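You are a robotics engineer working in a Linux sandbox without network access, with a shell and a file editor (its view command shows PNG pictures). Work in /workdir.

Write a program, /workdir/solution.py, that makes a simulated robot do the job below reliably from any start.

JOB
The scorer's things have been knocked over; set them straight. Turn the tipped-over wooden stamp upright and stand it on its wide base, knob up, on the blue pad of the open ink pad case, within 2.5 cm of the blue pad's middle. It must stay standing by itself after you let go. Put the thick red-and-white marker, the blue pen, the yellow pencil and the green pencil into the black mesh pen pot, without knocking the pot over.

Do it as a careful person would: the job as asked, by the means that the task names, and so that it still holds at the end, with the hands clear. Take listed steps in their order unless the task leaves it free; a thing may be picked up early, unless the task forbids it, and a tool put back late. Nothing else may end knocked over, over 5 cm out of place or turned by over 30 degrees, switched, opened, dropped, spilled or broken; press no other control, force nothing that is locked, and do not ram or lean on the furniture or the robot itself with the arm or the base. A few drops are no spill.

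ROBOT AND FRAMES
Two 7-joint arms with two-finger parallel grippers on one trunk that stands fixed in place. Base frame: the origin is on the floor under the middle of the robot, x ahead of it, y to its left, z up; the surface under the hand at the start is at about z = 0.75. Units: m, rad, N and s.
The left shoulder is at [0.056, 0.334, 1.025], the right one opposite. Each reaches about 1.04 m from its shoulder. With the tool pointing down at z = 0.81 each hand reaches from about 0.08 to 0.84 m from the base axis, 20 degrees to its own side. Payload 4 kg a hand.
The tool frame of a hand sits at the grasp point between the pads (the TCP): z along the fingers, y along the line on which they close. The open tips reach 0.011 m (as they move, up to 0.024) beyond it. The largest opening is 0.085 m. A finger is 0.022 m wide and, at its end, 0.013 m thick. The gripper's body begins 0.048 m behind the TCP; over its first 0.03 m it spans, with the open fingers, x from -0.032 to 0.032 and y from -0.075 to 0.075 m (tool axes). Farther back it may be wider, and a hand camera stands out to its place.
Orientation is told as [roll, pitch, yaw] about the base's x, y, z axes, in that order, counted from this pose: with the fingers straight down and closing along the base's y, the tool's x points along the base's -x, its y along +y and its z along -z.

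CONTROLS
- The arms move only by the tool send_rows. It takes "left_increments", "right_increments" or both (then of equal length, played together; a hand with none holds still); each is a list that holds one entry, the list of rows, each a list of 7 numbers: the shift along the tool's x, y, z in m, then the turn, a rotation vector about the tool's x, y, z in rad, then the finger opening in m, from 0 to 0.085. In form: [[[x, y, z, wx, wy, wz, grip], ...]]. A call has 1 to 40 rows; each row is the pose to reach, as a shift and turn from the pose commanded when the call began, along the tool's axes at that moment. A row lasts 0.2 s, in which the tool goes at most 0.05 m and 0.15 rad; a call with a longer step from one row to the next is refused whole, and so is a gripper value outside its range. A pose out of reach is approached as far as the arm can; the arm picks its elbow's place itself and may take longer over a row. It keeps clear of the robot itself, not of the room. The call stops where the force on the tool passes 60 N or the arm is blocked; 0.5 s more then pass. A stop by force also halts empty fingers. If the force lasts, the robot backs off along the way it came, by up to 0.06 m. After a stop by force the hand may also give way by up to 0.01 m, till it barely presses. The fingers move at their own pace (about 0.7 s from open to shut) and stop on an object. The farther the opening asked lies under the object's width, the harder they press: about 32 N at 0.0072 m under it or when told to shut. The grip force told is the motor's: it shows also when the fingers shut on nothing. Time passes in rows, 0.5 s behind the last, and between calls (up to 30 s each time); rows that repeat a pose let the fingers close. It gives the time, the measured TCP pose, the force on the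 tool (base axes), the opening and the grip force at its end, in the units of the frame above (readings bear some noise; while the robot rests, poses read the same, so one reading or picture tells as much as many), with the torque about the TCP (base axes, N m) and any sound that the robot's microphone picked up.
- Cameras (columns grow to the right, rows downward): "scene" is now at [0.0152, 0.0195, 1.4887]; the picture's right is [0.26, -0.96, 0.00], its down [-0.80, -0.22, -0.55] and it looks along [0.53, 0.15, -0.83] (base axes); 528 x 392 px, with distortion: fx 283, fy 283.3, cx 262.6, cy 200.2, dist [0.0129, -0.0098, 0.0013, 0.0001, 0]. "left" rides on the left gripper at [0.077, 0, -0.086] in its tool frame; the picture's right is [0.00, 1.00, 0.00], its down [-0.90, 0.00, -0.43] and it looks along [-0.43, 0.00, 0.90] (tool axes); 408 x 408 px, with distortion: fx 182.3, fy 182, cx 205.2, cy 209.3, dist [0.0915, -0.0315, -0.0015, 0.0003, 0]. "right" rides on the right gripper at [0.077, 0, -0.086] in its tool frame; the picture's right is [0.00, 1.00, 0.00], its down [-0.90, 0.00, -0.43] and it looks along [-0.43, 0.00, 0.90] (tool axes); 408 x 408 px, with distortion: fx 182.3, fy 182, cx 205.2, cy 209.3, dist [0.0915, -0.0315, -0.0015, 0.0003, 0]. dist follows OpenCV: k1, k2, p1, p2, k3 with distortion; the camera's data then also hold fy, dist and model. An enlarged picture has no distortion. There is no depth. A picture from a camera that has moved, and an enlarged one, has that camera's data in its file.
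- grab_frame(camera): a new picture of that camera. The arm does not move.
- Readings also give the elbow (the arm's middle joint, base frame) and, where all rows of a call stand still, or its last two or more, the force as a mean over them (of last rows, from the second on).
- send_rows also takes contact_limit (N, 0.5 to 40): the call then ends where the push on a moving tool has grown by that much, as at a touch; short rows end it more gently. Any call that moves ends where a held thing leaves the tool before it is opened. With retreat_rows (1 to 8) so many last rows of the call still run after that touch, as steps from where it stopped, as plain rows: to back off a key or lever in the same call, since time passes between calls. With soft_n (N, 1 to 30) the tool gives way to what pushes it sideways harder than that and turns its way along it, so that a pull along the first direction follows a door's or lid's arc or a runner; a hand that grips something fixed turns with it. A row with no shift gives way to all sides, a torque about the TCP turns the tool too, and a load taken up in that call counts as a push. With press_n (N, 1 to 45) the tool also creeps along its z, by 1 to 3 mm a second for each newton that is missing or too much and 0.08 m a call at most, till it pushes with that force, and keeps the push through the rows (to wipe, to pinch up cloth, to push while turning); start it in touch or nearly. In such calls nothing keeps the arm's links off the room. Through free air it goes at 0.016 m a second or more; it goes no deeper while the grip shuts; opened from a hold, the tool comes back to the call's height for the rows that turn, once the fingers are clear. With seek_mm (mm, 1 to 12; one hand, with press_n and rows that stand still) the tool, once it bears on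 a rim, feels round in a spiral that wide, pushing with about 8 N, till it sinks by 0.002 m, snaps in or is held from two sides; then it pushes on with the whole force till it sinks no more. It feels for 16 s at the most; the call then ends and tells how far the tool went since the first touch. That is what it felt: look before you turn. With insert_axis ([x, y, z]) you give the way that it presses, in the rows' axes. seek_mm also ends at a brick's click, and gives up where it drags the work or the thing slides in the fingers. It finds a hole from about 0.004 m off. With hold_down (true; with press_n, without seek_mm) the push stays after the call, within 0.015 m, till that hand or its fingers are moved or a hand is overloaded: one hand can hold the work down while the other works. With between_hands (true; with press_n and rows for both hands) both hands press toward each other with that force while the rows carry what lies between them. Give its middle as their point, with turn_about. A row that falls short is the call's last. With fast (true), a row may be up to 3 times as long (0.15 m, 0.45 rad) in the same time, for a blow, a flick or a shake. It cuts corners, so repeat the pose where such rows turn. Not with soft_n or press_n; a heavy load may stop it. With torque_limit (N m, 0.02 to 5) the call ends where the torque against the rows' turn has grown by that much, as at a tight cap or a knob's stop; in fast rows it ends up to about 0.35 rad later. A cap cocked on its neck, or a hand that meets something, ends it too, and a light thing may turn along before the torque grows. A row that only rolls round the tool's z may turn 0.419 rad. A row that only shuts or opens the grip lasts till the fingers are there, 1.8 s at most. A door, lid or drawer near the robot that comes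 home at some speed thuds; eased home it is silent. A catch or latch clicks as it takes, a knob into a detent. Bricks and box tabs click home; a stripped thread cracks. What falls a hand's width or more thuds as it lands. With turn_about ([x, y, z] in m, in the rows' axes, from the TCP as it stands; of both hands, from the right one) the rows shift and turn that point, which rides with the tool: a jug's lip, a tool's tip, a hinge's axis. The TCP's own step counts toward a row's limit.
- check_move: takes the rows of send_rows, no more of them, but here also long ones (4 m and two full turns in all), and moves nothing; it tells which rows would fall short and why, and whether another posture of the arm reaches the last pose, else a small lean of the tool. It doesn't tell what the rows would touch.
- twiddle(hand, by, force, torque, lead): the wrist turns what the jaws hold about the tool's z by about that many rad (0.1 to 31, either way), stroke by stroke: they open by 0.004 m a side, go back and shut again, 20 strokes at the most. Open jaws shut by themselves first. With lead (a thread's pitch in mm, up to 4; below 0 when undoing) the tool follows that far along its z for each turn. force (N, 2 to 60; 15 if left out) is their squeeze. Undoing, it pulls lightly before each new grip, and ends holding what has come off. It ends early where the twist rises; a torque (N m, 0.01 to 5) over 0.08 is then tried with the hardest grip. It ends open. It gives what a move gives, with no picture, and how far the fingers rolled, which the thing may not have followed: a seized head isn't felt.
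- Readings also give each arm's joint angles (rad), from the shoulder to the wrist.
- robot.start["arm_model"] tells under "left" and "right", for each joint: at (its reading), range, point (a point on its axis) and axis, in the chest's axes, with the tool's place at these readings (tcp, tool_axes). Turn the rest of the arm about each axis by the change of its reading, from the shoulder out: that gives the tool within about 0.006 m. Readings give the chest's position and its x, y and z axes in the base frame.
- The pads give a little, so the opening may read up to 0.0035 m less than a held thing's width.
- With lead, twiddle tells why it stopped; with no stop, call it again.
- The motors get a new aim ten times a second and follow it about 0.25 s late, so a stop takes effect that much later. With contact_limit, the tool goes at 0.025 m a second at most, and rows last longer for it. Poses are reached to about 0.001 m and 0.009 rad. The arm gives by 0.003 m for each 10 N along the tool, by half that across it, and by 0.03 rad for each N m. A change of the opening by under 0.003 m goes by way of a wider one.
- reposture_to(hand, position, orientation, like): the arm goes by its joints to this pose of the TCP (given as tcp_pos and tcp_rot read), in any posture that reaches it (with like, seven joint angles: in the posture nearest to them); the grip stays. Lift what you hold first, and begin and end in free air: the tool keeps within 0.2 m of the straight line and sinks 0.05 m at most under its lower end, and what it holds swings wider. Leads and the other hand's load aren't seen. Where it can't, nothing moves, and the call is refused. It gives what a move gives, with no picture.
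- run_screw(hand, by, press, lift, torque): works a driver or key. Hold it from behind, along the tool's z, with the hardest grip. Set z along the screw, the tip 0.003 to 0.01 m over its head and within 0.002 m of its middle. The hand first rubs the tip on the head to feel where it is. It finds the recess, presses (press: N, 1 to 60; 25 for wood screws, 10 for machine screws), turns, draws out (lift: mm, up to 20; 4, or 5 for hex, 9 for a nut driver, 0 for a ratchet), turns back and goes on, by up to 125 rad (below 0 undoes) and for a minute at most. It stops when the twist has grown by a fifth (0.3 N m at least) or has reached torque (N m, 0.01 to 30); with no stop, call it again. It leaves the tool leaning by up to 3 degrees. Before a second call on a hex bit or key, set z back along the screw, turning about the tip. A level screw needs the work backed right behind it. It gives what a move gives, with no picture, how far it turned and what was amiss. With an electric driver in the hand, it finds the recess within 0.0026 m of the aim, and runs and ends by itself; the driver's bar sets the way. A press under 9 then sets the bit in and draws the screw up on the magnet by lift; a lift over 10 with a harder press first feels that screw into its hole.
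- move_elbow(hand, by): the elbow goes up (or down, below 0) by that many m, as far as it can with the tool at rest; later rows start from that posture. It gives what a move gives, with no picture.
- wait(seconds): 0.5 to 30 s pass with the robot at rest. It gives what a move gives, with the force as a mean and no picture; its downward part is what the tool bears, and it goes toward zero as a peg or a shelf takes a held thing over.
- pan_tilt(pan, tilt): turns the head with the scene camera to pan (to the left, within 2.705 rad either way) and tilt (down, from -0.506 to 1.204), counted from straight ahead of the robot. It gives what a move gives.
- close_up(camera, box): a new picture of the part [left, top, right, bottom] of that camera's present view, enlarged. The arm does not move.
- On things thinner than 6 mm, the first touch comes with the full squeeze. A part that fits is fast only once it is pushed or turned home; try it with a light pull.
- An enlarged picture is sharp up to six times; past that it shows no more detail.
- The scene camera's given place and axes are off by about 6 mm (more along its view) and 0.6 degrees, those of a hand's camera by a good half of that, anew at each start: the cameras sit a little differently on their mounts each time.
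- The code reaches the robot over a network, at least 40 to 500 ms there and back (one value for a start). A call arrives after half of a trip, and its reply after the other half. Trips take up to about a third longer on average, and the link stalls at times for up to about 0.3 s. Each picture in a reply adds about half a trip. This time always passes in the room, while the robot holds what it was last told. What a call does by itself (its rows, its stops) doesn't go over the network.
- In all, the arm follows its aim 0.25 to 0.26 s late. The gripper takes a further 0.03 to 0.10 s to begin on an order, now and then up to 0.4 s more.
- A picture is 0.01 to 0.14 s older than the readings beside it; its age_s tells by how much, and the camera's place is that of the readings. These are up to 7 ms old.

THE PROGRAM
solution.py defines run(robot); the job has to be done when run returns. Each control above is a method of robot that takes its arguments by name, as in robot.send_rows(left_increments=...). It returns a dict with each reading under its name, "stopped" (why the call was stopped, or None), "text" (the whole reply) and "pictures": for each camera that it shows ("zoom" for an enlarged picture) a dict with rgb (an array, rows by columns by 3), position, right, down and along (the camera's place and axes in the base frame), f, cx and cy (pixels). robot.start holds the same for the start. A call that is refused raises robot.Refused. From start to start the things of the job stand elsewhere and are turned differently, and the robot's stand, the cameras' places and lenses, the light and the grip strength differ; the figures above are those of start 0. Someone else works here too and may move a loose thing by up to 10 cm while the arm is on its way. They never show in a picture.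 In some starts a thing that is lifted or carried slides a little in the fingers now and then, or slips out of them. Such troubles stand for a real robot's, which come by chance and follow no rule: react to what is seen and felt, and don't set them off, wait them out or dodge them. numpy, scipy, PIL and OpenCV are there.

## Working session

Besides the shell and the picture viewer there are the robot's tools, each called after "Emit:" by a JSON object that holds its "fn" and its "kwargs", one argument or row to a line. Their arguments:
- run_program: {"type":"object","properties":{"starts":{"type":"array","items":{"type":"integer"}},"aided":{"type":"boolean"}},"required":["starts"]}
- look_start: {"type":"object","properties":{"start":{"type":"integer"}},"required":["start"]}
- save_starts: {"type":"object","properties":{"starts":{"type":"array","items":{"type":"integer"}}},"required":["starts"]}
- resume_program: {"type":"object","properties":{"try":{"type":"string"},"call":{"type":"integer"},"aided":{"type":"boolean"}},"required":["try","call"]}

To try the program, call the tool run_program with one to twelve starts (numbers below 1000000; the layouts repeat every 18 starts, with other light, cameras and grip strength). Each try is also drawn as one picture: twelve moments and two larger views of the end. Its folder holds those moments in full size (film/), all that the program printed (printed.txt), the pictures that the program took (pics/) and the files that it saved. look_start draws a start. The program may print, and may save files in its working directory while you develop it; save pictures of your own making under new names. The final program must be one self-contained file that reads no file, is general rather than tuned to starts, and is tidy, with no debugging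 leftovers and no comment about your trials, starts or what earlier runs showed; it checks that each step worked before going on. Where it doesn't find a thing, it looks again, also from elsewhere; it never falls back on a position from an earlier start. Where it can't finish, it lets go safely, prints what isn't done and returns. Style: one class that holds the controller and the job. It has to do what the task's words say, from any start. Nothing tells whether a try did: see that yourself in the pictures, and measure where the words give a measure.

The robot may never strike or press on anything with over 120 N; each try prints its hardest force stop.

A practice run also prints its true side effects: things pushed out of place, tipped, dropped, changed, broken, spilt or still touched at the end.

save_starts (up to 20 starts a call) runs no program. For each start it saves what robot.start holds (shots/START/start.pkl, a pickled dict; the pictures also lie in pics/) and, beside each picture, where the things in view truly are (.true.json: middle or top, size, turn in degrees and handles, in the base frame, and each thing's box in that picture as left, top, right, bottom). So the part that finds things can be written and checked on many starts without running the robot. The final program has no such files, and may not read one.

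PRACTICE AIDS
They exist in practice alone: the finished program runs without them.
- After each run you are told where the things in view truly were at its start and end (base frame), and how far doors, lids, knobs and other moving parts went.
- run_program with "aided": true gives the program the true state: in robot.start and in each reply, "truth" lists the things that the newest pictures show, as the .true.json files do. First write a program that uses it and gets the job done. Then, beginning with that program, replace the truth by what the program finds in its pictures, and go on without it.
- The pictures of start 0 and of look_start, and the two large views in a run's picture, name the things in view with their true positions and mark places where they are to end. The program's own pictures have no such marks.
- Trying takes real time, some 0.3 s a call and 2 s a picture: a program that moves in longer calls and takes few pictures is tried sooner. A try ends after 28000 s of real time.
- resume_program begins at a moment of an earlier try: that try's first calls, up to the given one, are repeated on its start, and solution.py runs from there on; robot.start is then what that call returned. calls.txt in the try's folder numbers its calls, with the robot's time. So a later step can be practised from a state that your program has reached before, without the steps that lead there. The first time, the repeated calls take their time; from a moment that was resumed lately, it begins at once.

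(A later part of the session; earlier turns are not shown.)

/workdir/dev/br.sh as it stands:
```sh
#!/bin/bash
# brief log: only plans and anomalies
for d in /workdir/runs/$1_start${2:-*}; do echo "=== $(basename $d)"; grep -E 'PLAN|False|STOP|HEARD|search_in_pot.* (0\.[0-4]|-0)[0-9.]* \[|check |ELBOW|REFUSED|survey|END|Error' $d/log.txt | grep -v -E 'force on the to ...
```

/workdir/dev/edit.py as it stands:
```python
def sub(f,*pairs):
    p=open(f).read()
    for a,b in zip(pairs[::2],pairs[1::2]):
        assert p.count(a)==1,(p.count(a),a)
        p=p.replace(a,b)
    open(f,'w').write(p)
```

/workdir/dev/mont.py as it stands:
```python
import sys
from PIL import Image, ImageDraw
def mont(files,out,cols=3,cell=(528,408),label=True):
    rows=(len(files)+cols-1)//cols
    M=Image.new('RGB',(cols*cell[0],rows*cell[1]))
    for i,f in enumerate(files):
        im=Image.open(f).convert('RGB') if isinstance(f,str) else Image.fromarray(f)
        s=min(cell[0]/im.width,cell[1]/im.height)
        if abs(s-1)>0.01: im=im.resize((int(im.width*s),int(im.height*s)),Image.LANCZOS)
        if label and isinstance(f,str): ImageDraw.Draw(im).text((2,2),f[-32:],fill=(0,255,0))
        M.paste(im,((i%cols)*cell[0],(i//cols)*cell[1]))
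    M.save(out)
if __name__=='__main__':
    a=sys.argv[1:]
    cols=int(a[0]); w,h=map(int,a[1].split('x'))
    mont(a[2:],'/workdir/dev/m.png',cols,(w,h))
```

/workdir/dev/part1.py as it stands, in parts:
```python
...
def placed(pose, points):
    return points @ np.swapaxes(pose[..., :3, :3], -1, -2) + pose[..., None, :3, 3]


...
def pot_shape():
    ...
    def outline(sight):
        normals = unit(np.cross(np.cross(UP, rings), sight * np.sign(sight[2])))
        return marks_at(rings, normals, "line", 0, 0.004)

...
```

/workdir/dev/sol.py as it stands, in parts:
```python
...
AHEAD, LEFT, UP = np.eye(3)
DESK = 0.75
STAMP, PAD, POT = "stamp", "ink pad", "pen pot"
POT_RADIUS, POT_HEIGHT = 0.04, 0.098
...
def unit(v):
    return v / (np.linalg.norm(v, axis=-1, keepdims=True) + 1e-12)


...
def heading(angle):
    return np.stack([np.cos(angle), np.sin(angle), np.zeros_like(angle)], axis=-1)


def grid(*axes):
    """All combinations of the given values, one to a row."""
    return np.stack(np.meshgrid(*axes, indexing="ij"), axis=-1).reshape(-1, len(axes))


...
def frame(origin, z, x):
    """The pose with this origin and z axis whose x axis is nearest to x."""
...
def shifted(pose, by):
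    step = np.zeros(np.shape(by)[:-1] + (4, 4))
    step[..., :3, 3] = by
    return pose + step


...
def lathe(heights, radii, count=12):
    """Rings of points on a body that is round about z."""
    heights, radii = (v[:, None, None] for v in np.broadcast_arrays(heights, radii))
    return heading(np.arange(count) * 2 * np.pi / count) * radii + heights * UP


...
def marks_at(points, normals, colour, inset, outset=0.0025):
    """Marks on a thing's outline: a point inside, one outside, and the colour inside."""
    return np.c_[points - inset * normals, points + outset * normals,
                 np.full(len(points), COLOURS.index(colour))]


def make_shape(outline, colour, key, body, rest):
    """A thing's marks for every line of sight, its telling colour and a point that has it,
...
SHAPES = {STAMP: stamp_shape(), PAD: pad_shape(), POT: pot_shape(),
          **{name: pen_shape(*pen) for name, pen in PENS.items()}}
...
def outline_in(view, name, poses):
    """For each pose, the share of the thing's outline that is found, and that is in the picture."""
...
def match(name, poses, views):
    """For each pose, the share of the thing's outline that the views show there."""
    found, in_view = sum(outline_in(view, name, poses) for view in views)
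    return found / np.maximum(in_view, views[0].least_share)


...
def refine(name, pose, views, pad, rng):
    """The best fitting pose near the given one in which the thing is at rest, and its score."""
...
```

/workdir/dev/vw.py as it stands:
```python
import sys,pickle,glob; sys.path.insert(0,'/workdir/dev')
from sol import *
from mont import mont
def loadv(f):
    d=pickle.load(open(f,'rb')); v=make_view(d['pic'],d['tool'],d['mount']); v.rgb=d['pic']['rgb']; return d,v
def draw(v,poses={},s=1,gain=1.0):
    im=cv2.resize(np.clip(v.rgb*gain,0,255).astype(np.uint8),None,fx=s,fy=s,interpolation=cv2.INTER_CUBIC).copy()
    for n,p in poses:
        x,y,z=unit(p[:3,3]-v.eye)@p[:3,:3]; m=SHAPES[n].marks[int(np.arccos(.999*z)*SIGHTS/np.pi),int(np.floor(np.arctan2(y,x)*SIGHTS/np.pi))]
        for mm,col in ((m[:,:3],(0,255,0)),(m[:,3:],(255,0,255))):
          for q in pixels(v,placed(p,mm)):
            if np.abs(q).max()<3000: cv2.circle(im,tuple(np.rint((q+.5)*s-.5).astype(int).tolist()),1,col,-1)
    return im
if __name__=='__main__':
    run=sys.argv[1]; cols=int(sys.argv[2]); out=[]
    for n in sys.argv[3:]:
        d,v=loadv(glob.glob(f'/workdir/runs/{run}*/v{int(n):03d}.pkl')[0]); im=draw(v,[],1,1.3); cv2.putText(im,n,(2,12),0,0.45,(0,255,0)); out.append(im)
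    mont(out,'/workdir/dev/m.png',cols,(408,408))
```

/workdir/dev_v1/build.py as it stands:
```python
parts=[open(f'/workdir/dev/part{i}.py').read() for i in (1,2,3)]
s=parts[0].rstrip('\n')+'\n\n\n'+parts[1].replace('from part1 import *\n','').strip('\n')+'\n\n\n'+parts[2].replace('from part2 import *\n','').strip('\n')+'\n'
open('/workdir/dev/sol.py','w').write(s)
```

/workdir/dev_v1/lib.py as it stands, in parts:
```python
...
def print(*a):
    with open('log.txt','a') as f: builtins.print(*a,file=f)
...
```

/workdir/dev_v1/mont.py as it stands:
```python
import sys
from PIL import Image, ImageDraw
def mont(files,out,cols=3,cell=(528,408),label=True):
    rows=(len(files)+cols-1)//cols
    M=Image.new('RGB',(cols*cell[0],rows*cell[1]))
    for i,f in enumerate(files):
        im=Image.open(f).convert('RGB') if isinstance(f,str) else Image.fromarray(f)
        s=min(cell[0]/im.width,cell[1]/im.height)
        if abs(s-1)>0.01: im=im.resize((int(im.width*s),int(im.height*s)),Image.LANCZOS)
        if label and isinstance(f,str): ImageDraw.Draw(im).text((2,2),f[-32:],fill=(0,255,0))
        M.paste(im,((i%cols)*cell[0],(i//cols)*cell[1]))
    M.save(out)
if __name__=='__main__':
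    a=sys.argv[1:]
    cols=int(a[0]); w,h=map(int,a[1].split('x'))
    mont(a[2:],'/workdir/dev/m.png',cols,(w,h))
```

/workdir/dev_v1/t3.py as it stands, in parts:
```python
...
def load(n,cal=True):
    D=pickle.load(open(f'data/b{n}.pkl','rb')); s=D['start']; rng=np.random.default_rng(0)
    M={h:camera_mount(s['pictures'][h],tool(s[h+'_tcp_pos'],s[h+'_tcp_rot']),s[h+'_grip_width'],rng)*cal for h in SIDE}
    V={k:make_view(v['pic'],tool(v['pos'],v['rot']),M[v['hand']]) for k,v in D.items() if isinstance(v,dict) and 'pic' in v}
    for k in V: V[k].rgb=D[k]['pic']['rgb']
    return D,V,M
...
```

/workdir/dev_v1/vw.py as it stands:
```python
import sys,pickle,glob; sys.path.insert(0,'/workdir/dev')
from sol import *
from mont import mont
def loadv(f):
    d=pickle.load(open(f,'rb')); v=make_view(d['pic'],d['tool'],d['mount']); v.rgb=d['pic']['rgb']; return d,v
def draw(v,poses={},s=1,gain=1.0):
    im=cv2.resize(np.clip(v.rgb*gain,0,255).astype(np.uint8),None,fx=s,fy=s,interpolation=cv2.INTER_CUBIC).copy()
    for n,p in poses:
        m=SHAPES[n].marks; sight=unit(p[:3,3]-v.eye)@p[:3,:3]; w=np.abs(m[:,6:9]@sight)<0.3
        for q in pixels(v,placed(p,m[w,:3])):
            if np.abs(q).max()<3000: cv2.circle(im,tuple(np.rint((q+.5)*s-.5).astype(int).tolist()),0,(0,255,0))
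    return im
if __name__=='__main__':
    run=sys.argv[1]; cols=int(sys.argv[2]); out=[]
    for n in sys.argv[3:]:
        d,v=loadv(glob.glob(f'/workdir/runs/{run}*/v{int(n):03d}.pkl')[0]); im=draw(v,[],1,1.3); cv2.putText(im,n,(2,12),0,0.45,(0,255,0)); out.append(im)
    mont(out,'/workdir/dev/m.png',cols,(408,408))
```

View /workdir/dev/m.png

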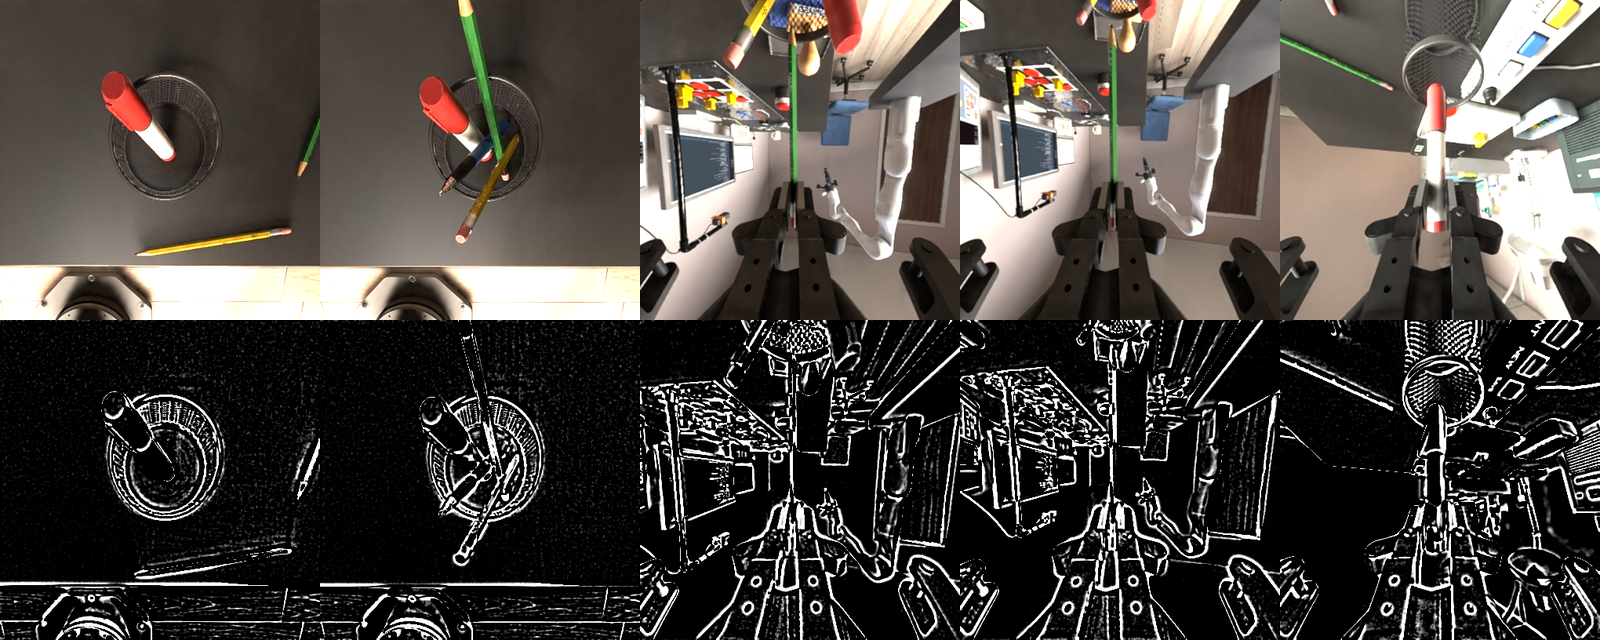

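```bash
cd /workdir/dev; cat > t16.py <<'E'
from vw import *
import sol,re
rng=np.random.default_rng(0)
def shape(outs):
    rings = np.vstack([lathe([0.004], POT_RADIUS - 0.001, 24)[0], lathe([POT_HEIGHT - 0.001], POT_RADIUS - 0.001, 72)[0]])
    def outline(sight):
        normals = unit(np.cross(np.cross(UP, rings), sight * np.sign(sight[2])))
        return marks_at(rings, normals, "line", 0, np.resize(outs,len(rings))[:,None])
    return make_shape(outline,'line',0*UP,SHAPES[POT].body,0.)
S={str(o):shape(o) for o in ([.004],[.007],[.01],[.004,.008],[.006,.009,.012])}
res={k:{'close':[],'line':[],'survey':[]} for k in S}
for r in sorted(glob.glob('/workdir/runs/01[568]_start*')):
    L=open(r+'/log.txt').read().split('\n'); items=[]
    for i,l in enumerate(L):
        m=re.match(r' *(\d+) +[\d.]+ +look \w+ (.*)',l)
        if not m: continue
        n=int(m[1]); nxt=' '.join(L[i+1:i+3])
        if m[2]=='None' and 'refine pen pot' in nxt: items.append((n,'line'))
        elif m[2].startswith('[104') and ('spot pen pot' in L[i+1] or 'search_in_pot' in L[i+1]): items.append((n,'close'))
        elif n in (5,6): items.append((n,'survey'))
    for n,kind in items:
        d,v=loadv(f'{r}/v{n:03d}.pkl')
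        if POT not in d['truth']: continue
        T=frame(np.array(d['truth'][POT]['centre'])*[1,1,0]+DESK*UP,UP,AHEAD)
        vis=outline_in(v,POT,T[None])[1,0]
        if kind=='line': v.least_share=np.clip(vis,.3,.85)
        elif vis<.9: continue
        g=grid(*[np.arange(-.12,.12,.003)]*2,[0.]) if kind!='line' else grid(*[np.arange(-.1,.1,.003)]*2,[0.]); far=np.hypot(*g.T[:2])>.02
        for k,s in S.items():
            sol.SHAPES[POT]=s; p,sc=refine(POT,T,[v],None,rng)
            if kind=='line':
                # pot believed 2-10 cm off: what would the local fit give
                fs=[]
                for a in rng.uniform(0,6.28,2):
                    E=shifted(T,heading(a)*rng.uniform(.025,.1)); v2=SimpleNamespace(**vars(v)); v2.least_share=np.clip(outline_in(v,POT,E[None])[1,0],.3,.85); fs.append(refine(POT,E,[v2],None,rng)[1])
                f=max(fs)
            else: f=match(POT,shifted(T,g[far][::2]),[v]).max()
            res[k][kind].append((sc,f,np.linalg.norm((p-T)[:3,3])*1000))
for k in S:
    for kind,a in res[k].items():
        a=np.array(a); print(k,kind,len(a),'true',np.round(np.percentile(a[:,0],[0,2,5,20,50]),2),'false',np.round(np.percentile(a[:,1],[50,95,100]),2),'err',np.round(np.percentile(a[:,2],[50,95,100]),1))
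E
OMP_NUM_THREADS=1 timeout 570 python3 t16.py
```

```text
[0.004] close 263 true [0.18 0.35 0.4  0.51 0.59] false [0.14 0.19 0.23] err [1.3 2.9 4.3]
[0.004] line 120 true [0.16 0.31 0.38 0.44 0.53] false [0.17 0.29 0.48] err [2.4 4.1 7. ]
[0.004] survey 41 true [0.55 0.57 0.62 0.72 0.78] false [0.17 0.23 0.25] err [1.9 3.7 4.4]
[0.007] close 263 true [0.35 0.38 0.42 0.51 0.59] false [0.15 0.2  0.22] err [1.3 2.4 4.3]
[0.007] line 120 true [0.15 0.35 0.37 0.45 0.57] false [0.17 0.31 0.49] err [2.5 4.3 8.9]
[0.007] survey 41 true [0.59 0.6  0.68 0.74 0.83] false [0.18 0.22 0.26] err [1.9 4.1 4.4]
[0.01] close 263 true [0.26 0.39 0.43 0.51 0.58] false [0.16 0.21 0.27] err [1.3 2.4 4.4]
[0.01] line 120 true [0.23 0.29 0.34 0.46 0.57] false [0.19 0.48 0.73] err [2.3 4.3 6. ]
[0.01] survey 41 true [0.6  0.6  0.65 0.7  0.78] false [0.19 0.23 0.25] err [2.  3.9 4.5]
[0.004, 0.008] close 263 true [0.31 0.4  0.43 0.5  0.58] false [0.15 0.18 0.23] err [1.3 2.4 4.8]
[0.004, 0.008] line 120 true [0.2  0.35 0.39 0.46 0.57] false [0.17 0.32 0.56] err [2.5 4.2 6.3]
[0.004, 0.008] survey 41 true [0.56 0.59 0.61 0.74 0.81] false [0.17 0.2  0.22] err [1.9 3.8 4.5]
[0.006, 0.009, 0.012] close 263 true [0.28 0.39 0.45 0.52 0.6 ] false [0.15 0.21 0.22] err [1.3 2.5 4.4]
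[0.006, 0.009, 0.012] line 120 true [0.28 0.34 0.38 0.49 0.59] false [0.19 0.39 0.74] err [2.4 4.  6.3]
[0.006, 0.009, 0.012] survey 41 true [0.55 0.6  0.68 0.71 0.82] false [0.19 0.23 0.25] err [1.9 4.  4.6]
```

```bash
cd /workdir/dev; python3 - <<'E'
from edit import sub
sub('part1.py','"line", 0, 0.004)','"line", 0, 0.007)')
E
python3 build.py; OMP_NUM_THREADS=1 python3 -c "
import sol"
```

```text
(no output)
```

Emit:
{"fn": "run_program", "kwargs": {
  "starts": [406,414,415,416,417,418,424,430,431],
  "aided": true
}}

```text
start 406: the program ran to its end; ended at 373 s after 139 calls; force stops 0; side effects: none; picture: runs/019_start406/film.png
truly, at the start (base frame, m): rubber stamp middle [0.55, 0.11, 0.766], turned 20.0 degrees; ink pad top [0.417, -0.169, 0.764], turned -17.0 degrees; marker pen middle [0.609, 0.22, 0.759], turned 100.0 degrees; pen pot middle [0.406, -0.28, 0.799], turned -88.0 degrees; pen middle [0.471, 0.438, 0.755], turned -47.0 degrees; pencil middle [0.625, -0.264, 0.754], turned 85.0 degrees; pencil middle [0.475, -0.365, 0.754], turned 176.0 degrees; ink pad middle [0.427, -0.134, 0.758], turned -17.0 degrees; new key middle [0.749, -0.262, 0.781], slid to -0.0 (shut 0.0, open 0.002); level dial middle [0.747, -0.34, 0.788], turned to 0.0 degrees (shut 0.0, open 70.0); save key middle [0.749, -0.296, 0.781], slid to -0.0 (shut 0.0, open 0.002); hint key middle [0.749, -0.228, 0.781], slid to -0.0 (shut 0.0, open 0.002); camera shutter middle [0.773, 0.091, 1.225], slid to 0.022 (shut 0.0, open 0.022); dial middle [0.535, 0.201, 0.798], turned to 0.0 degrees (shut 0.0, open 355.0); read key middle [0.749, -0.194, 0.782], slid to -0.0 (shut 0.0, open 0.002); key box middle [0.745, -0.27, 0.765], turned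 -90.0 degrees
truly, at the end (base frame, m): rubber stamp middle [0.415, -0.169, 0.803], turned -14.0 degrees; ink pad top [0.417, -0.169, 0.764], turned -17.0 degrees; marker pen middle [0.403, -0.278, 0.822], turned 56.0 degrees; pen pot middle [0.406, -0.28, 0.799], turned -88.0 degrees; pen middle [0.39, -0.278, 0.815], turned 64.0 degrees; pencil middle [0.415, -0.296, 0.826], turned 87.0 degrees; pencil middle [0.395, -0.288, 0.834], turned -51.0 degrees
truly, parts that move: new key slides from 0 (shut) to 2 (open) mm: -0 at the start, -0 to -0 on the way, -0 at the end; level dial turns from 0 (shut) to 70 (open) degrees: 0 at the start, 0 to 0 on the way, 0 at the end; save key slides from 0 (shut) to 2 (open) mm: -0 at the start, -0 to -0 on the way, -0 at the end; hint key slides from 0 (shut) to 2 (open) mm: -0 at the start, -0 to -0 on the way, -0 at the end; camera shutter slides from 0 (shut) to 22 (open) mm: 22 at the start, 22 to 22 on the way, 22 at the end; dial turns from 0 (shut) to 355 (open) degrees: 0 at the start, 0 to 0 on the way, 0 at the end; read key slides from 0 (shut) to 2 (open) mm: -0 at the start, -0 to -0 on the way, -0 at the end
All is in its place.

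start 414: the program ran to its end; ended at 398 s after 147 calls; force stops 0; side effects: none; picture: runs/019_start414/film.png
truly, at the start (base frame, m): rubber stamp middle [0.546, 0.219, 0.766], turned 9.0 degrees; ink pad top [0.498, 0.173, 0.764], turned 100.0 degrees; marker pen middle [0.609, 0.703, 0.759], turned -171.0 degrees; pen pot middle [0.5, -0.107, 0.799], turned 94.0 degrees; pen middle [0.43, 0.348, 0.755], turned 80.0 degrees; pencil middle [0.532, -0.298, 0.754], turned -165.0 degrees; pencil middle [0.401, -0.142, 0.754], turned 115.0 degrees; dial middle [0.535, 0.301, 0.798], turned to 0.0 degrees (shut 0.0, open 355.0); kitchen timer middle [0.535, 0.301, 0.767], turned -91.0 degrees; ink pad middle [0.463, 0.167, 0.758], turned 100.0 degrees
truly, at the end (base frame, m): rubber stamp middle [0.501, 0.173, 0.803], turned 99.0 degrees; ink pad top [0.507, 0.174, 0.764], turned 99.0 degrees; marker pen middle [0.506, -0.112, 0.822], turned -69.0 degrees; pen pot middle [0.5, -0.107, 0.799], turned 94.0 degrees; pen middle [0.502, -0.099, 0.813], turned -159.0 degrees; pencil middle [0.487, -0.094, 0.827], turned 106.0 degrees; pencil middle [0.509, -0.088, 0.827], turned -158.0 degrees
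truly, parts that move: dial turns from 0 (shut) to 355 (open) degrees: 0 at the start, 0 to 0 on the way, 0 at the end; read key slides from 0 (shut) to 2 (open) mm: -0 at the start, -0 to -0 on the way, -0 at the end; hint key slides from 0 (shut) to 2 (open) mm: -0 at the start, -0 to -0 on the way, -0 at the end; new key slides from 0 (shut) to 2 (open) mm: -0 at the start, -0 to -0 on the way, -0 at the end; save key slides from 0 (shut) to 2 (open) mm: -0 at the start, -0 to -0 on the way, -0 at the end; level dial turns from 0 (shut) to 70 (open) degrees: 0 at the start, 0 to 0 on the way, 0 at the end
All is in its place.

start 415: the program ran to its end; ended at 383 s after 141 calls; force stops 0; side effects: none; picture: runs/019_start415/film.png
truly, at the start (base frame, m): rubber stamp middle [0.6, 0.16, 0.766], turned 20.0 degrees; ink pad top [0.515, 0.127, 0.764], turned -176.0 degrees; marker pen middle [0.495, 0.443, 0.759], turned -113.0 degrees; pen pot middle [0.642, -0.192, 0.799], turned -30.0 degrees; pen middle [0.634, 0.638, 0.755], turned -46.0 degrees; pencil middle [0.648, -0.3, 0.754], turned -13.0 degrees; pencil middle [0.541, -0.355, 0.754], turned 89.0 degrees; dial middle [0.585, 0.251, 0.798], turned to 0.0 degrees (shut 0.0, open 355.0); kitchen timer middle [0.585, 0.251, 0.767], turned -91.0 degrees; ink pad middle [0.517, 0.091, 0.758], turned -176.0 degrees; camera shutter middle [0.823, 0.141, 1.225], slid to 0.022 (shut 0.0, open 0.022)
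truly, at the end (base frame, m): rubber stamp middle [0.513, 0.13, 0.803], turned -169.0 degrees; ink pad top [0.522, 0.129, 0.764], turned -176.0 degrees; marker pen middle [0.638, -0.2, 0.816], turned -166.0 degrees; pen pot middle [0.641, -0.192, 0.799], turned -30.0 degrees; pen middle [0.652, -0.19, 0.814], turned 124.0 degrees; pencil middle [0.652, -0.18, 0.825], turned -154.0 degrees; pencil middle [0.619, -0.188, 0.838], turned 71.0 degrees
truly, parts that move: dial turns from 0 (shut) to 355 (open) degrees: 0 at the start, 0 to 0 on the way, 0 at the end; camera shutter slides from 0 (shut) to 22 (open) mm: 22 at the start, 22 to 22 on the way, 22 at the end; read key slides from 0 (shut) to 2 (open) mm: -0 at the start, -0 to -0 on the way, -0 at the end; hint key slides from 0 (shut) to 2 (open) mm: -0 at the start, -0 to -0 on the way, -0 at the end; new key slides from 0 (shut) to 2 (open) mm: -0 at the start, -0 to -0 on the way, -0 at the end; save key slides from 0 (shut) to 2 (open) mm: -0 at the start, -0 to -0 on the way, -0 at the end; level dial turns from 0 (shut) to 70 (open) degrees: 0 at the start, 0 to 0 on the way, 0 at the end
All is in its place.

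start 416: the program ran to its end; ended at 377 s after 134 calls; force stops 0; side effects: none; picture: runs/019_start416/film.png
truly, at the start (base frame, m): rubber stamp middle [0.6, 0.218, 0.769], turned 29.0 degrees; ink pad top [0.641, 0.123, 0.766], turned 24.0 degrees; marker pen middle [0.54, 0.689, 0.759], turned 130.0 degrees; pen pot middle [0.533, -0.095, 0.799], turned 71.0 degrees; pen middle [0.604, 0.492, 0.755], turned 10.0 degrees; pencil middle [0.622, -0.26, 0.754], turned 34.0 degrees; pencil middle [0.432, -0.18, 0.754], turned -96.0 degrees; dial middle [0.585, 0.3, 0.798], turned to 0.0 degrees (shut 0.0, open 355.0); ink pad middle [0.626, 0.156, 0.76], turned 24.0 degrees; kitchen timer middle [0.585, 0.3, 0.767], turned -90.0 degrees; read key middle [0.799, -0.094, 0.782], slid to -0.0 (shut 0.0, open 0.002)
truly, at the end (base frame, m): rubber stamp middle [0.642, 0.121, 0.805], turned 35.0 degrees; ink pad top [0.64, 0.123, 0.766], turned 24.0 degrees; marker pen middle [0.561, -0.103, 0.821], turned 166.0 degrees; pen pot middle [0.543, -0.092, 0.799], turned 68.0 degrees; pen middle [0.541, -0.081, 0.813], turned -24.0 degrees; pencil middle [0.557, -0.085, 0.825], turned -142.0 degrees; pencil middle [0.544, -0.109, 0.826], turned -62.0 degrees
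truly, parts that move: dial turns from 0 (shut) to 355 (open) degrees: 0 at the start, 0 to 0 on the way, 0 at the end; read key slides from 0 (shut) to 2 (open) mm: -0 at the start, -0 to -0 on the way, -0 at the end; camera shutter slides from 0 (shut) to 22 (open) mm: 22 at the start, 22 to 22 on the way, 22 at the end; hint key slides from 0 (shut) to 2 (open) mm: -0 at the start, -0 to -0 on the way, -0 at the end; new key slides from 0 (shut) to 2 (open) mm: -0 at the start, -0 to -0 on the way, -0 at the end; save key slides from 0 (shut) to 2 (open) mm: -0 at the start, -0 to -0 on the way, -0 at the end; level dial turns from 0 (shut) to 70 (open) degrees: 0 at the start, 0 to 0 on the way, 0 at the end
All is in its place.

start 417: the program ran to its end; ended at 429 s after 167 calls; force stops 0; side effects: none; picture: runs/019_start417/film.png
truly, at the start (base frame, m): rubber stamp middle [0.651, 0.214, 0.766], turned 22.0 degrees; ink pad top [0.692, 0.112, 0.764], turned 83.0 degrees; marker pen middle [0.518, 0.589, 0.759], turned -45.0 degrees; pen pot middle [0.7, -0.073, 0.799], turned -5.0 degrees; pen middle [0.635, 0.694, 0.755], turned 122.0 degrees; pencil middle [0.627, -0.246, 0.754], turned -57.0 degrees; pencil middle [0.532, -0.115, 0.754], turned -73.0 degrees; dial middle [0.635, 0.301, 0.798], turned to 0.0 degrees (shut 0.0, open 355.0); kitchen timer middle [0.635, 0.301, 0.767], turned -91.0 degrees
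truly, at the end (base frame, m): rubber stamp middle [0.69, 0.112, 0.803], turned 83.0 degrees; ink pad top [0.692, 0.112, 0.764], turned 83.0 degrees; marker pen middle [0.701, -0.073, 0.821], turned -91.0 degrees; pen pot middle [0.7, -0.073, 0.799], turned -5.0 degrees; pen middle [0.684, -0.069, 0.815], turned -126.0 degrees; pencil middle [0.719, -0.079, 0.827], turned -159.0 degrees; pencil middle [0.685, -0.061, 0.826], turned 2.0 degrees
truly, parts that move: dial turns from 0 (shut) to 355 (open) degrees: 0 at the start, 0 to 0 on the way, 0 at the end; level dial turns from 0 (shut) to 70 (open) degrees: 0 at the start, 0 to 0 on the way, 0 at the end; read key slides from 0 (shut) to 2 (open) mm: -0 at the start, -0 to -0 on the way, -0 at the end; hint key slides from 0 (shut) to 2 (open) mm: -0 at the start, -0 to -0 on the way, -0 at the end; new key slides from 0 (shut) to 2 (open) mm: -0 at the start, -0 to -0 on the way, -0 at the end; save key slides from 0 (shut) to 2 (open) mm: -0 at the start, -0 to -0 on the way, -0 at the end
All is in its place.

start 418: the program ran to its end; ended at 401 s after 138 calls; force stops 0; side effects: none; picture: runs/019_start418/film.png
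truly, at the start (base frame, m): rubber stamp middle [0.65, 0.16, 0.766], turned 20.0 degrees; ink pad top [0.695, 0.039, 0.766], turned 62.0 degrees; marker pen middle [0.646, 0.624, 0.759], turned -15.0 degrees; pen pot middle [0.556, -0.147, 0.799], turned -136.0 degrees; pen middle [0.626, 0.387, 0.755], turned -17.0 degrees; pencil middle [0.73, -0.194, 0.754], turned -84.0 degrees; pencil middle [0.559, -0.321, 0.754], turned 175.0 degrees; dial middle [0.635, 0.251, 0.798], turned to 0.0 degrees (shut 0.0, open 355.0); ink pad middle [0.663, 0.056, 0.76], turned 62.0 degrees; kitchen timer middle [0.635, 0.251, 0.767], turned -91.0 degrees
truly, at the end (base frame, m): rubber stamp middle [0.696, 0.035, 0.805], turned 44.0 degrees; ink pad top [0.695, 0.038, 0.766], turned 62.0 degrees; marker pen middle [0.56, -0.15, 0.822], turned 57.0 degrees; pen pot middle [0.556, -0.147, 0.799], turned -136.0 degrees; pen middle [0.569, -0.14, 0.814], turned 142.0 degrees; pencil middle [0.565, -0.132, 0.825], turned -152.0 degrees; pencil middle [0.546, -0.131, 0.827], turned 91.0 degrees
truly, parts that move: dial turns from 0 (shut) to 355 (open) degrees: 0 at the start, 0 to 0 on the way, 0 at the end; camera shutter slides from 0 (shut) to 22 (open) mm: 22 at the start, 22 to 22 on the way, 22 at the end; read key slides from 0 (shut) to 2 (open) mm: -0 at the start, -0 to -0 on the way, -0 at the end; hint key slides from 0 (shut) to 2 (open) mm: -0 at the start, -0 to -0 on the way, -0 at the end; new key slides from 0 (shut) to 2 (open) mm: -0 at the start, -0 to -0 on the way, -0 at the end; save key slides from 0 (shut) to 2 (open) mm: -0 at the start, -0 to -0 on the way, -0 at the end; level dial turns from 0 (shut) to 70 (open) degrees: 0 at the start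, 0 to 0 on the way, 0 at the end
All is in its place.

start 424: the program ran to its end; ended at 409 s after 177 calls; force stops 0; side effects: none; picture: runs/019_start424/film.png
truly, at the start (base frame, m): rubber stamp middle [0.55, 0.11, 0.766], turned 20.0 degrees; ink pad top [0.417, -0.169, 0.764], turned -17.0 degrees; marker pen middle [0.609, 0.22, 0.759], turned 100.0 degrees; pen pot middle [0.406, -0.28, 0.799], turned -88.0 degrees; pen middle [0.471, 0.438, 0.755], turned -47.0 degrees; pencil middle [0.625, -0.264, 0.754], turned 85.0 degrees; pencil middle [0.475, -0.365, 0.754], turned 176.0 degrees; dial middle [0.535, 0.201, 0.798], turned to 0.0 degrees (shut 0.0, open 355.0); ink pad middle [0.427, -0.134, 0.758], turned -17.0 degrees; kitchen timer middle [0.535, 0.201, 0.767], turned -91.0 degrees; top brick middle [0.725, 0.114, 0.787], turned -92.0 degrees; middle brick middle [0.725, 0.114, 0.777], turned -92.0 degrees
truly, at the end (base frame, m): rubber stamp middle [0.417, -0.168, 0.803], turned -18.0 degrees; ink pad top [0.417, -0.169, 0.764], turned -16.0 degrees; marker pen middle [0.396, -0.294, 0.82], turned -140.0 degrees; pen pot middle [0.406, -0.28, 0.799], turned -88.0 degrees; pen middle [0.414, -0.283, 0.812], turned 101.0 degrees; pencil middle [0.421, -0.27, 0.826], turned 174.0 degrees; pencil middle [0.41, -0.263, 0.825], turned -133.0 degrees
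truly, parts that move: dial turns from 0 (shut) to 355 (open) degrees: 0 at the start, 0 to 0 on the way, 0 at the end; read key slides from 0 (shut) to 2 (open) mm: -0 at the start, -0 to -0 on the way, -0 at the end; hint key slides from 0 (shut) to 2 (open) mm: -0 at the start, -0 to -0 on the way, -0 at the end; new key slides from 0 (shut) to 2 (open) mm: -0 at the start, -0 to -0 on the way, -0 at the end; save key slides from 0 (shut) to 2 (open) mm: -0 at the start, -0 to -0 on the way, -0 at the end; level dial turns from 0 (shut) to 70 (open) degrees: 0 at the start, 0 to 0 on the way, 0 at the end
All is in its place.

start 430: the program ran to its end; ended at 417 s after 142 calls; force stops 0; side effects: none; picture: runs/019_start430/film.png
truly, at the start (base frame, m): rubber stamp middle [0.65, 0.16, 0.766], turned 20.0 degrees; ink pad top [0.599, 0.006, 0.764], turned 161.0 degrees; marker pen middle [0.691, 0.608, 0.759], turned -36.0 degrees; pen pot middle [0.677, -0.182, 0.799], turned 172.0 degrees; pen middle [0.525, 0.585, 0.755], turned -93.0 degrees; pencil middle [0.623, -0.349, 0.754], turned -71.0 degrees; pencil middle [0.519, -0.311, 0.754], turned -50.0 degrees; dial middle [0.635, 0.251, 0.798], turned to 0.0 degrees (shut 0.0, open 355.0); kitchen timer middle [0.635, 0.251, 0.767], turned -91.0 degrees; ink pad middle [0.587, -0.028, 0.758], turned 161.0 degrees; camera shutter middle [0.873, 0.141, 1.225], slid to 0.022 (shut 0.0, open 0.022)
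truly, at the end (base frame, m): rubber stamp middle [0.599, 0.009, 0.803], turned -17.0 degrees; ink pad top [0.599, 0.006, 0.764], turned 161.0 degrees; marker pen middle [0.675, -0.183, 0.822], turned -38.0 degrees; pen pot middle [0.677, -0.182, 0.799], turned 172.0 degrees; pen middle [0.692, -0.186, 0.814], turned -77.0 degrees; pencil middle [0.666, -0.153, 0.839], turned 98.0 degrees; pencil middle [0.68, -0.201, 0.826], turned 64.0 degrees
truly, parts that move: dial turns from 0 (shut) to 355 (open) degrees: 0 at the start, 0 to 0 on the way, 0 at the end; camera shutter slides from 0 (shut) to 22 (open) mm: 22 at the start, 22 to 22 on the way, 22 at the end; read key slides from 0 (shut) to 2 (open) mm: -0 at the start, -0 to -0 on the way, -0 at the end; hint key slides from 0 (shut) to 2 (open) mm: -0 at the start, -0 to -0 on the way, -0 at the end; new key slides from 0 (shut) to 2 (open) mm: -0 at the start, -0 to -0 on the way, -0 at the end; save key slides from 0 (shut) to 2 (open) mm: -0 at the start, -0 to -0 on the way, -0 at the end; level dial turns from 0 (shut) to 70 (open) degrees: 0 at the start, 0 to 0 on the way, 0 at the end; kitchen scale tare button slides from 0 (shut) to 2 (open) mm: -0 at the start, -0 to -0 on the way, -0 at the end
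All is in its place.

start 431: the program ran to its end; ended at 516 s after 201 calls; force stops 0; side effects: none; picture: runs/019_start431/film.png
truly, at the start (base frame, m): rubber stamp middle [0.621, 0.119, 0.766], turned 55.0 degrees; ink pad top [0.545, 0.058, 0.764], turned 73.0 degrees; marker pen middle [0.456, 0.337, 0.759], turned 109.0 degrees; pen pot middle [0.516, -0.214, 0.799], turned -134.0 degrees; pen middle [0.528, 0.592, 0.755], turned 44.0 degrees; pencil middle [0.61, -0.418, 0.754], turned 74.0 degrees; pencil middle [0.457, -0.385, 0.754], turned 118.0 degrees; dial middle [0.585, 0.2, 0.798], turned to -0.0 degrees (shut 0.0, open 355.0); kitchen timer middle [0.585, 0.2, 0.767], turned -90.0 degrees; ink pad middle [0.51, 0.069, 0.758], turned 73.0 degrees; camera shutter middle [0.823, 0.091, 1.225], slid to 0.022 (shut 0.0, open 0.022)
truly, at the end (base frame, m): rubber stamp middle [0.543, 0.064, 0.803], turned -106.0 degrees; ink pad top [0.548, 0.057, 0.764], turned 75.0 degrees; marker pen middle [0.522, -0.231, 0.82], turned 104.0 degrees; pen pot middle [0.516, -0.214, 0.799], turned -134.0 degrees; pen middle [0.512, -0.213, 0.819], turned 115.0 degrees; pencil middle [0.529, -0.224, 0.825], turned 121.0 degrees; pencil middle [0.537, -0.221, 0.829], turned -62.0 degrees
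truly, parts that move: dial turns from 0 (shut) to 355 (open) degrees: -0 at the start, -0 to -0 on the way, -0 at the end; camera shutter slides from 0 (shut) to 22 (open) mm: 22 at the start, 22 to 22 on the way, 22 at the end; read key slides from 0 (shut) to 2 (open) mm: -0 at the start, -0 to -0 on the way, -0 at the end; hint key slides from 0 (shut) to 2 (open) mm: -0 at the start, -0 to -0 on the way, -0 at the end; new key slides from 0 (shut) to 2 (open) mm: -0 at the start, -0 to -0 on the way, -0 at the end; save key slides from 0 (shut) to 2 (open) mm: -0 at the start, -0 to -0 on the way, -0 at the end; level dial turns from 0 (shut) to 70 (open) degrees: 0 at the start, 0 to 0 on the way, 0 at the end
All is in its place.
```

```bash
cd /workdir; dev/br.sh 019 | grep -v -E 'PLAN .* [0-4]\.[0-9] [0-9]|deliver = False|check (right|left)|sip .* 0\.[0-4]'
```

```text
=== 019_start406
 97 254.6 PLAN green pencil right 16.1 20@177->68@72
106 282.4 STOP row 8 (right hand): the held thing left the tool
116 305.1 PLAN green pencil right 15.8 20@178->68@79
139 372.7 END
=== 019_start414
 10 47.5 PLAN stamp left 6.4 RELOC 0@-81->0@-174
 91 264.8 PLAN yellow pencil right 5.5 20@14->67@100
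124 332.8 ELBOW raised [0.3254, -0.6169, 1.1776] clock: 332.8 left_tcp_pos: [0.3712, 0.6186, 1.0985]
147 398.2 END
=== 019_start415
 10 46.4 PLAN stamp left 6.4 RELOC 1@-72->1@-98
122 334.3 line_up = False
141 383.0 END
=== 019_start416
 84 240.1 STOP row 6 (right hand): the held thing left the tool
 84 240.1 pick = False
134 377.2 END
=== 019_start417
 10 47.6 PLAN stamp left 6.9 RELOC 0@-67->0@-132
 71 193.3 PLAN blue pen left 8.1 RELOC 0@122->0@118
 92 241.9 STOP row 7 (left hand): the held thing left the tool
 92 241.9 pick = False
132 338.5 ELBOW right 
167 428.6 END
=== 019_start418
 10 48.8 PLAN stamp left 7.0 RELOC 0@-69->0@-115
 90 259.2 PLAN yellow pencil left 5.7 42@-85->45@-6
138 401.2 END
=== 019_start424
 84 222.7 STOP row 11 (right hand): the held thing left the tool
107 270.5 line_up = False
109 272.9 spot pen pot False 0.02  tilt 0 err [1 0 0]  0s
112 281.1 STOP row 10 (right hand): the held thing left the tool
153 338.8 PLAN green pencil right 17.5 20@175->59@85
177 409.4 END
=== 019_start430
 10 49.2 PLAN stamp left 6.3 RELOC 0@-71->0@-114
 27 101.8 pick = False
142 416.4 END
=== 019_start431
 10 46.5 PLAN stamp left 8.2 RELOC 12@146->12@8
 36 116.5 STOP row 13 (left hand): the held thing left the tool
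 40 122.7 spot stamp False 0.00  tilt 81 err [-2 0 46]  1s
151 393.5 STOP row 3 (right hand): the held thing left the tool
160 407.9 PLAN green pencil right 6.5 RELOC 0@-158->0@118
180 455.4 ELBOW raised [0.3498, -0.5862, 1.1927] clock: 455.4 left_tcp_pos: [0.3685, 0.6177, 1.0917]
201 516.2 END
```

```bash
cd /workdir/dev; cat > t17.py <<'E'
import pickle,glob,sys,numpy as np
sys.path.insert(0,'/workdir/dev')
for r in sorted(glob.glob('/workdir/runs/'+sys.argv[1])):
    last={}; L=open(r+'/log.txt').read().split('\n')
    for f in sorted(glob.glob(r+'/v*.pkl')):
        d=pickle.load(open(f,'rb')); n=int(f[-7:-4])
        for k in ('ink pad','pen pot'):
            t=d['truth'].get(k)
            if t:
                p=np.array(t.get('top',t.get('centre')))
                if k in last and np.linalg.norm(p-last[k][1])>0.0025:
                    pl=d['plan']; print(r[-12:],k,last[k][0],'->',n,np.round((p-last[k][1])*1000),pl.name,pl.direct)
                last[k]=(n,p)
E
python3 t17.py '01[5689]_*'; cd ..; f(){ sed -n "/^ *$2 /,/^ *$3 /p" runs/$1/log.txt | grep -v -E ' look (left|right)|changed by as|= True|reposture' | sed -E 's/ +/ /g; s/ttilt [A-Za-z0-9]+//' | cut -c1-130; }; f 019_start414 26 44
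```

```text
019_start414 ink pad 14 -> 23 [10.  1.  0.] stamp False
019_start415 ink pad 14 -> 23 [7. 2. 0.] stamp False
019_start416 pen pot 66 -> 72 [10.  3.  0.] blue pen True
019_start431 ink pad 14 -> 26 [ 3. -1.  0.] stamp False
```

```bash
cd /workdir; f(){ sed -n "/^ *$2 /,/^ *$3 /p" runs/$1/log.txt | grep -v -E ' look (left|right)|changed by as|= True|reposture' | sed -E 's/ +/ /g; s/ttilt [A-Za-z0-9]+//' | cut -c1-130; }; f 019_start414 10 23; f 019_start416 54 74; cd dev; cat > t18.py <<'E'
from vw import *
np.set_printoptions(precision=3,suppress=True)
for run in ('414','415'):
    d,v=loadv(f'/workdir/runs/019_start{run}/v014.pkl'); pl=d['plan']; pts=placed(pl.carry@pl.held,SHAPES[pl.name].body)
    print(run,'grasp',pl.grasp[:3,3],'release',pl.release[:3,3],'place',pl.place[:3,3],pl.place[:3,2],'pad',d['poses'][PAD][:3,3],d['poses'][PAD][:3,1])
    print(np.array([[*P.mean(0)[:2],P[:,2].min()] for P in pts[::3]]).T)
out=[draw(loadv(f'/workdir/runs/019_start{r}/v{n:03d}.pkl')[1],[],1,1.4) for r,n in (('414',9),('414',14),('414',23),('416',66),('416',72))]
mont(out,'/workdir/dev/m.png',5,(320,320))
E
python3 t18.py
```

```text
 10 47.5 PLAN stamp left 6.4 RELOC 0@-81->0@-174 open 0.084 at [0.543 0.247 0.783] to [0.547 0.046 0.783]
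 10 47.5 pick
 14 66.3 refine stamp 0.54 d [-1. 4. -0.] [0.545 0.222 0.767] tilt 88 err [-1 3 1] 
 15 68.8 fingers 0.0 -> 0.0629 tcp [0.542 0.245 0.784]
 16 71.0 deliver
 19 81.0 follow short by [ 1. -1. 11.] 0.00 rad w 0.0629 F [0.0, -1.2, -0.2]
 20 82.1 fingers 0.084 -> 0.0839 tcp [0.547 0.045 0.783]
 21 84.1 put_away stamp
 54 163.1 spot blue pen True 1.00 [0.607 0.493 0.755] tilt 90 err [3 1 0]  0s
 55 163.1 PLAN blue pen left 4.1 20@10->68@-113 open 0.032 at [0.588 0.49 0.778] to [ 0.555 -0.061 0.871]
 55 163.1 pick
 58 174.5 follow short by [1. 0. 2.] 0.01 rad w 0.0315 F [-0.9, -0.3, 0.8]
 60 176.4 refine blue pen 1.00 d [-1. -0. -0.] [0.606 0.493 0.755] tilt 90 err [2 1 0] 
 61 178.5 fingers 0.0 -> 0.0101 tcp [0.591 0.49 0.778]
 62 180.8 deliver
 65 195.0 line_up
 66 195.0 refine_held d [-1. -0. -0.4] [0. 0. 0.] 0.29 [ 0.554 -0.087 0.926] tilt 171 err [0 2 0] 
 66 195.0 refine pen pot 0.58 d [-1. 1. 0.] [ 0.533 -0.093 0.799] tilt 0 err [0 2 0] 
 68 202.2 fingers 0.032 -> 0.0316 tcp [ 0.554 -0.059 0.869]
 69 204.0 check_pot blue pen
 72 213.9 spot pen pot True 0.58 [ 0.543 -0.091 0.799] tilt 0 err [0 1 0]  0s
414 grasp [0.543 0.247 0.783] release [0.547 0.046 0.783] place [0.557 0.047 0.766] [-0.995 -0.098  0.002] pad [0.498 0.17  0.765] [-0.988 -0.154  0.   ]
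[[0.544 0.543 0.542 0.542 0.541 0.54  0.54  0.539]
 [0.238 0.213 0.188 0.163 0.137 0.112 0.087 0.062]
 [0.83  0.805 0.786 0.786 0.786 0.786 0.786 0.786]]
415 grasp [0.592 0.187 0.783] release [0.64  0.06  0.783] place [0.641 0.07  0.766] [-0.142 -0.99   0.018] pad [0.516 0.129 0.765] [ 0.053 -0.999  0.   ]
[[0.595 0.6   0.606 0.612 0.617 0.623 0.629 0.635]
 [0.179 0.162 0.145 0.129 0.112 0.096 0.079 0.062]
 [0.83  0.83  0.801 0.786 0.786 0.786 0.786 0.775]]
```

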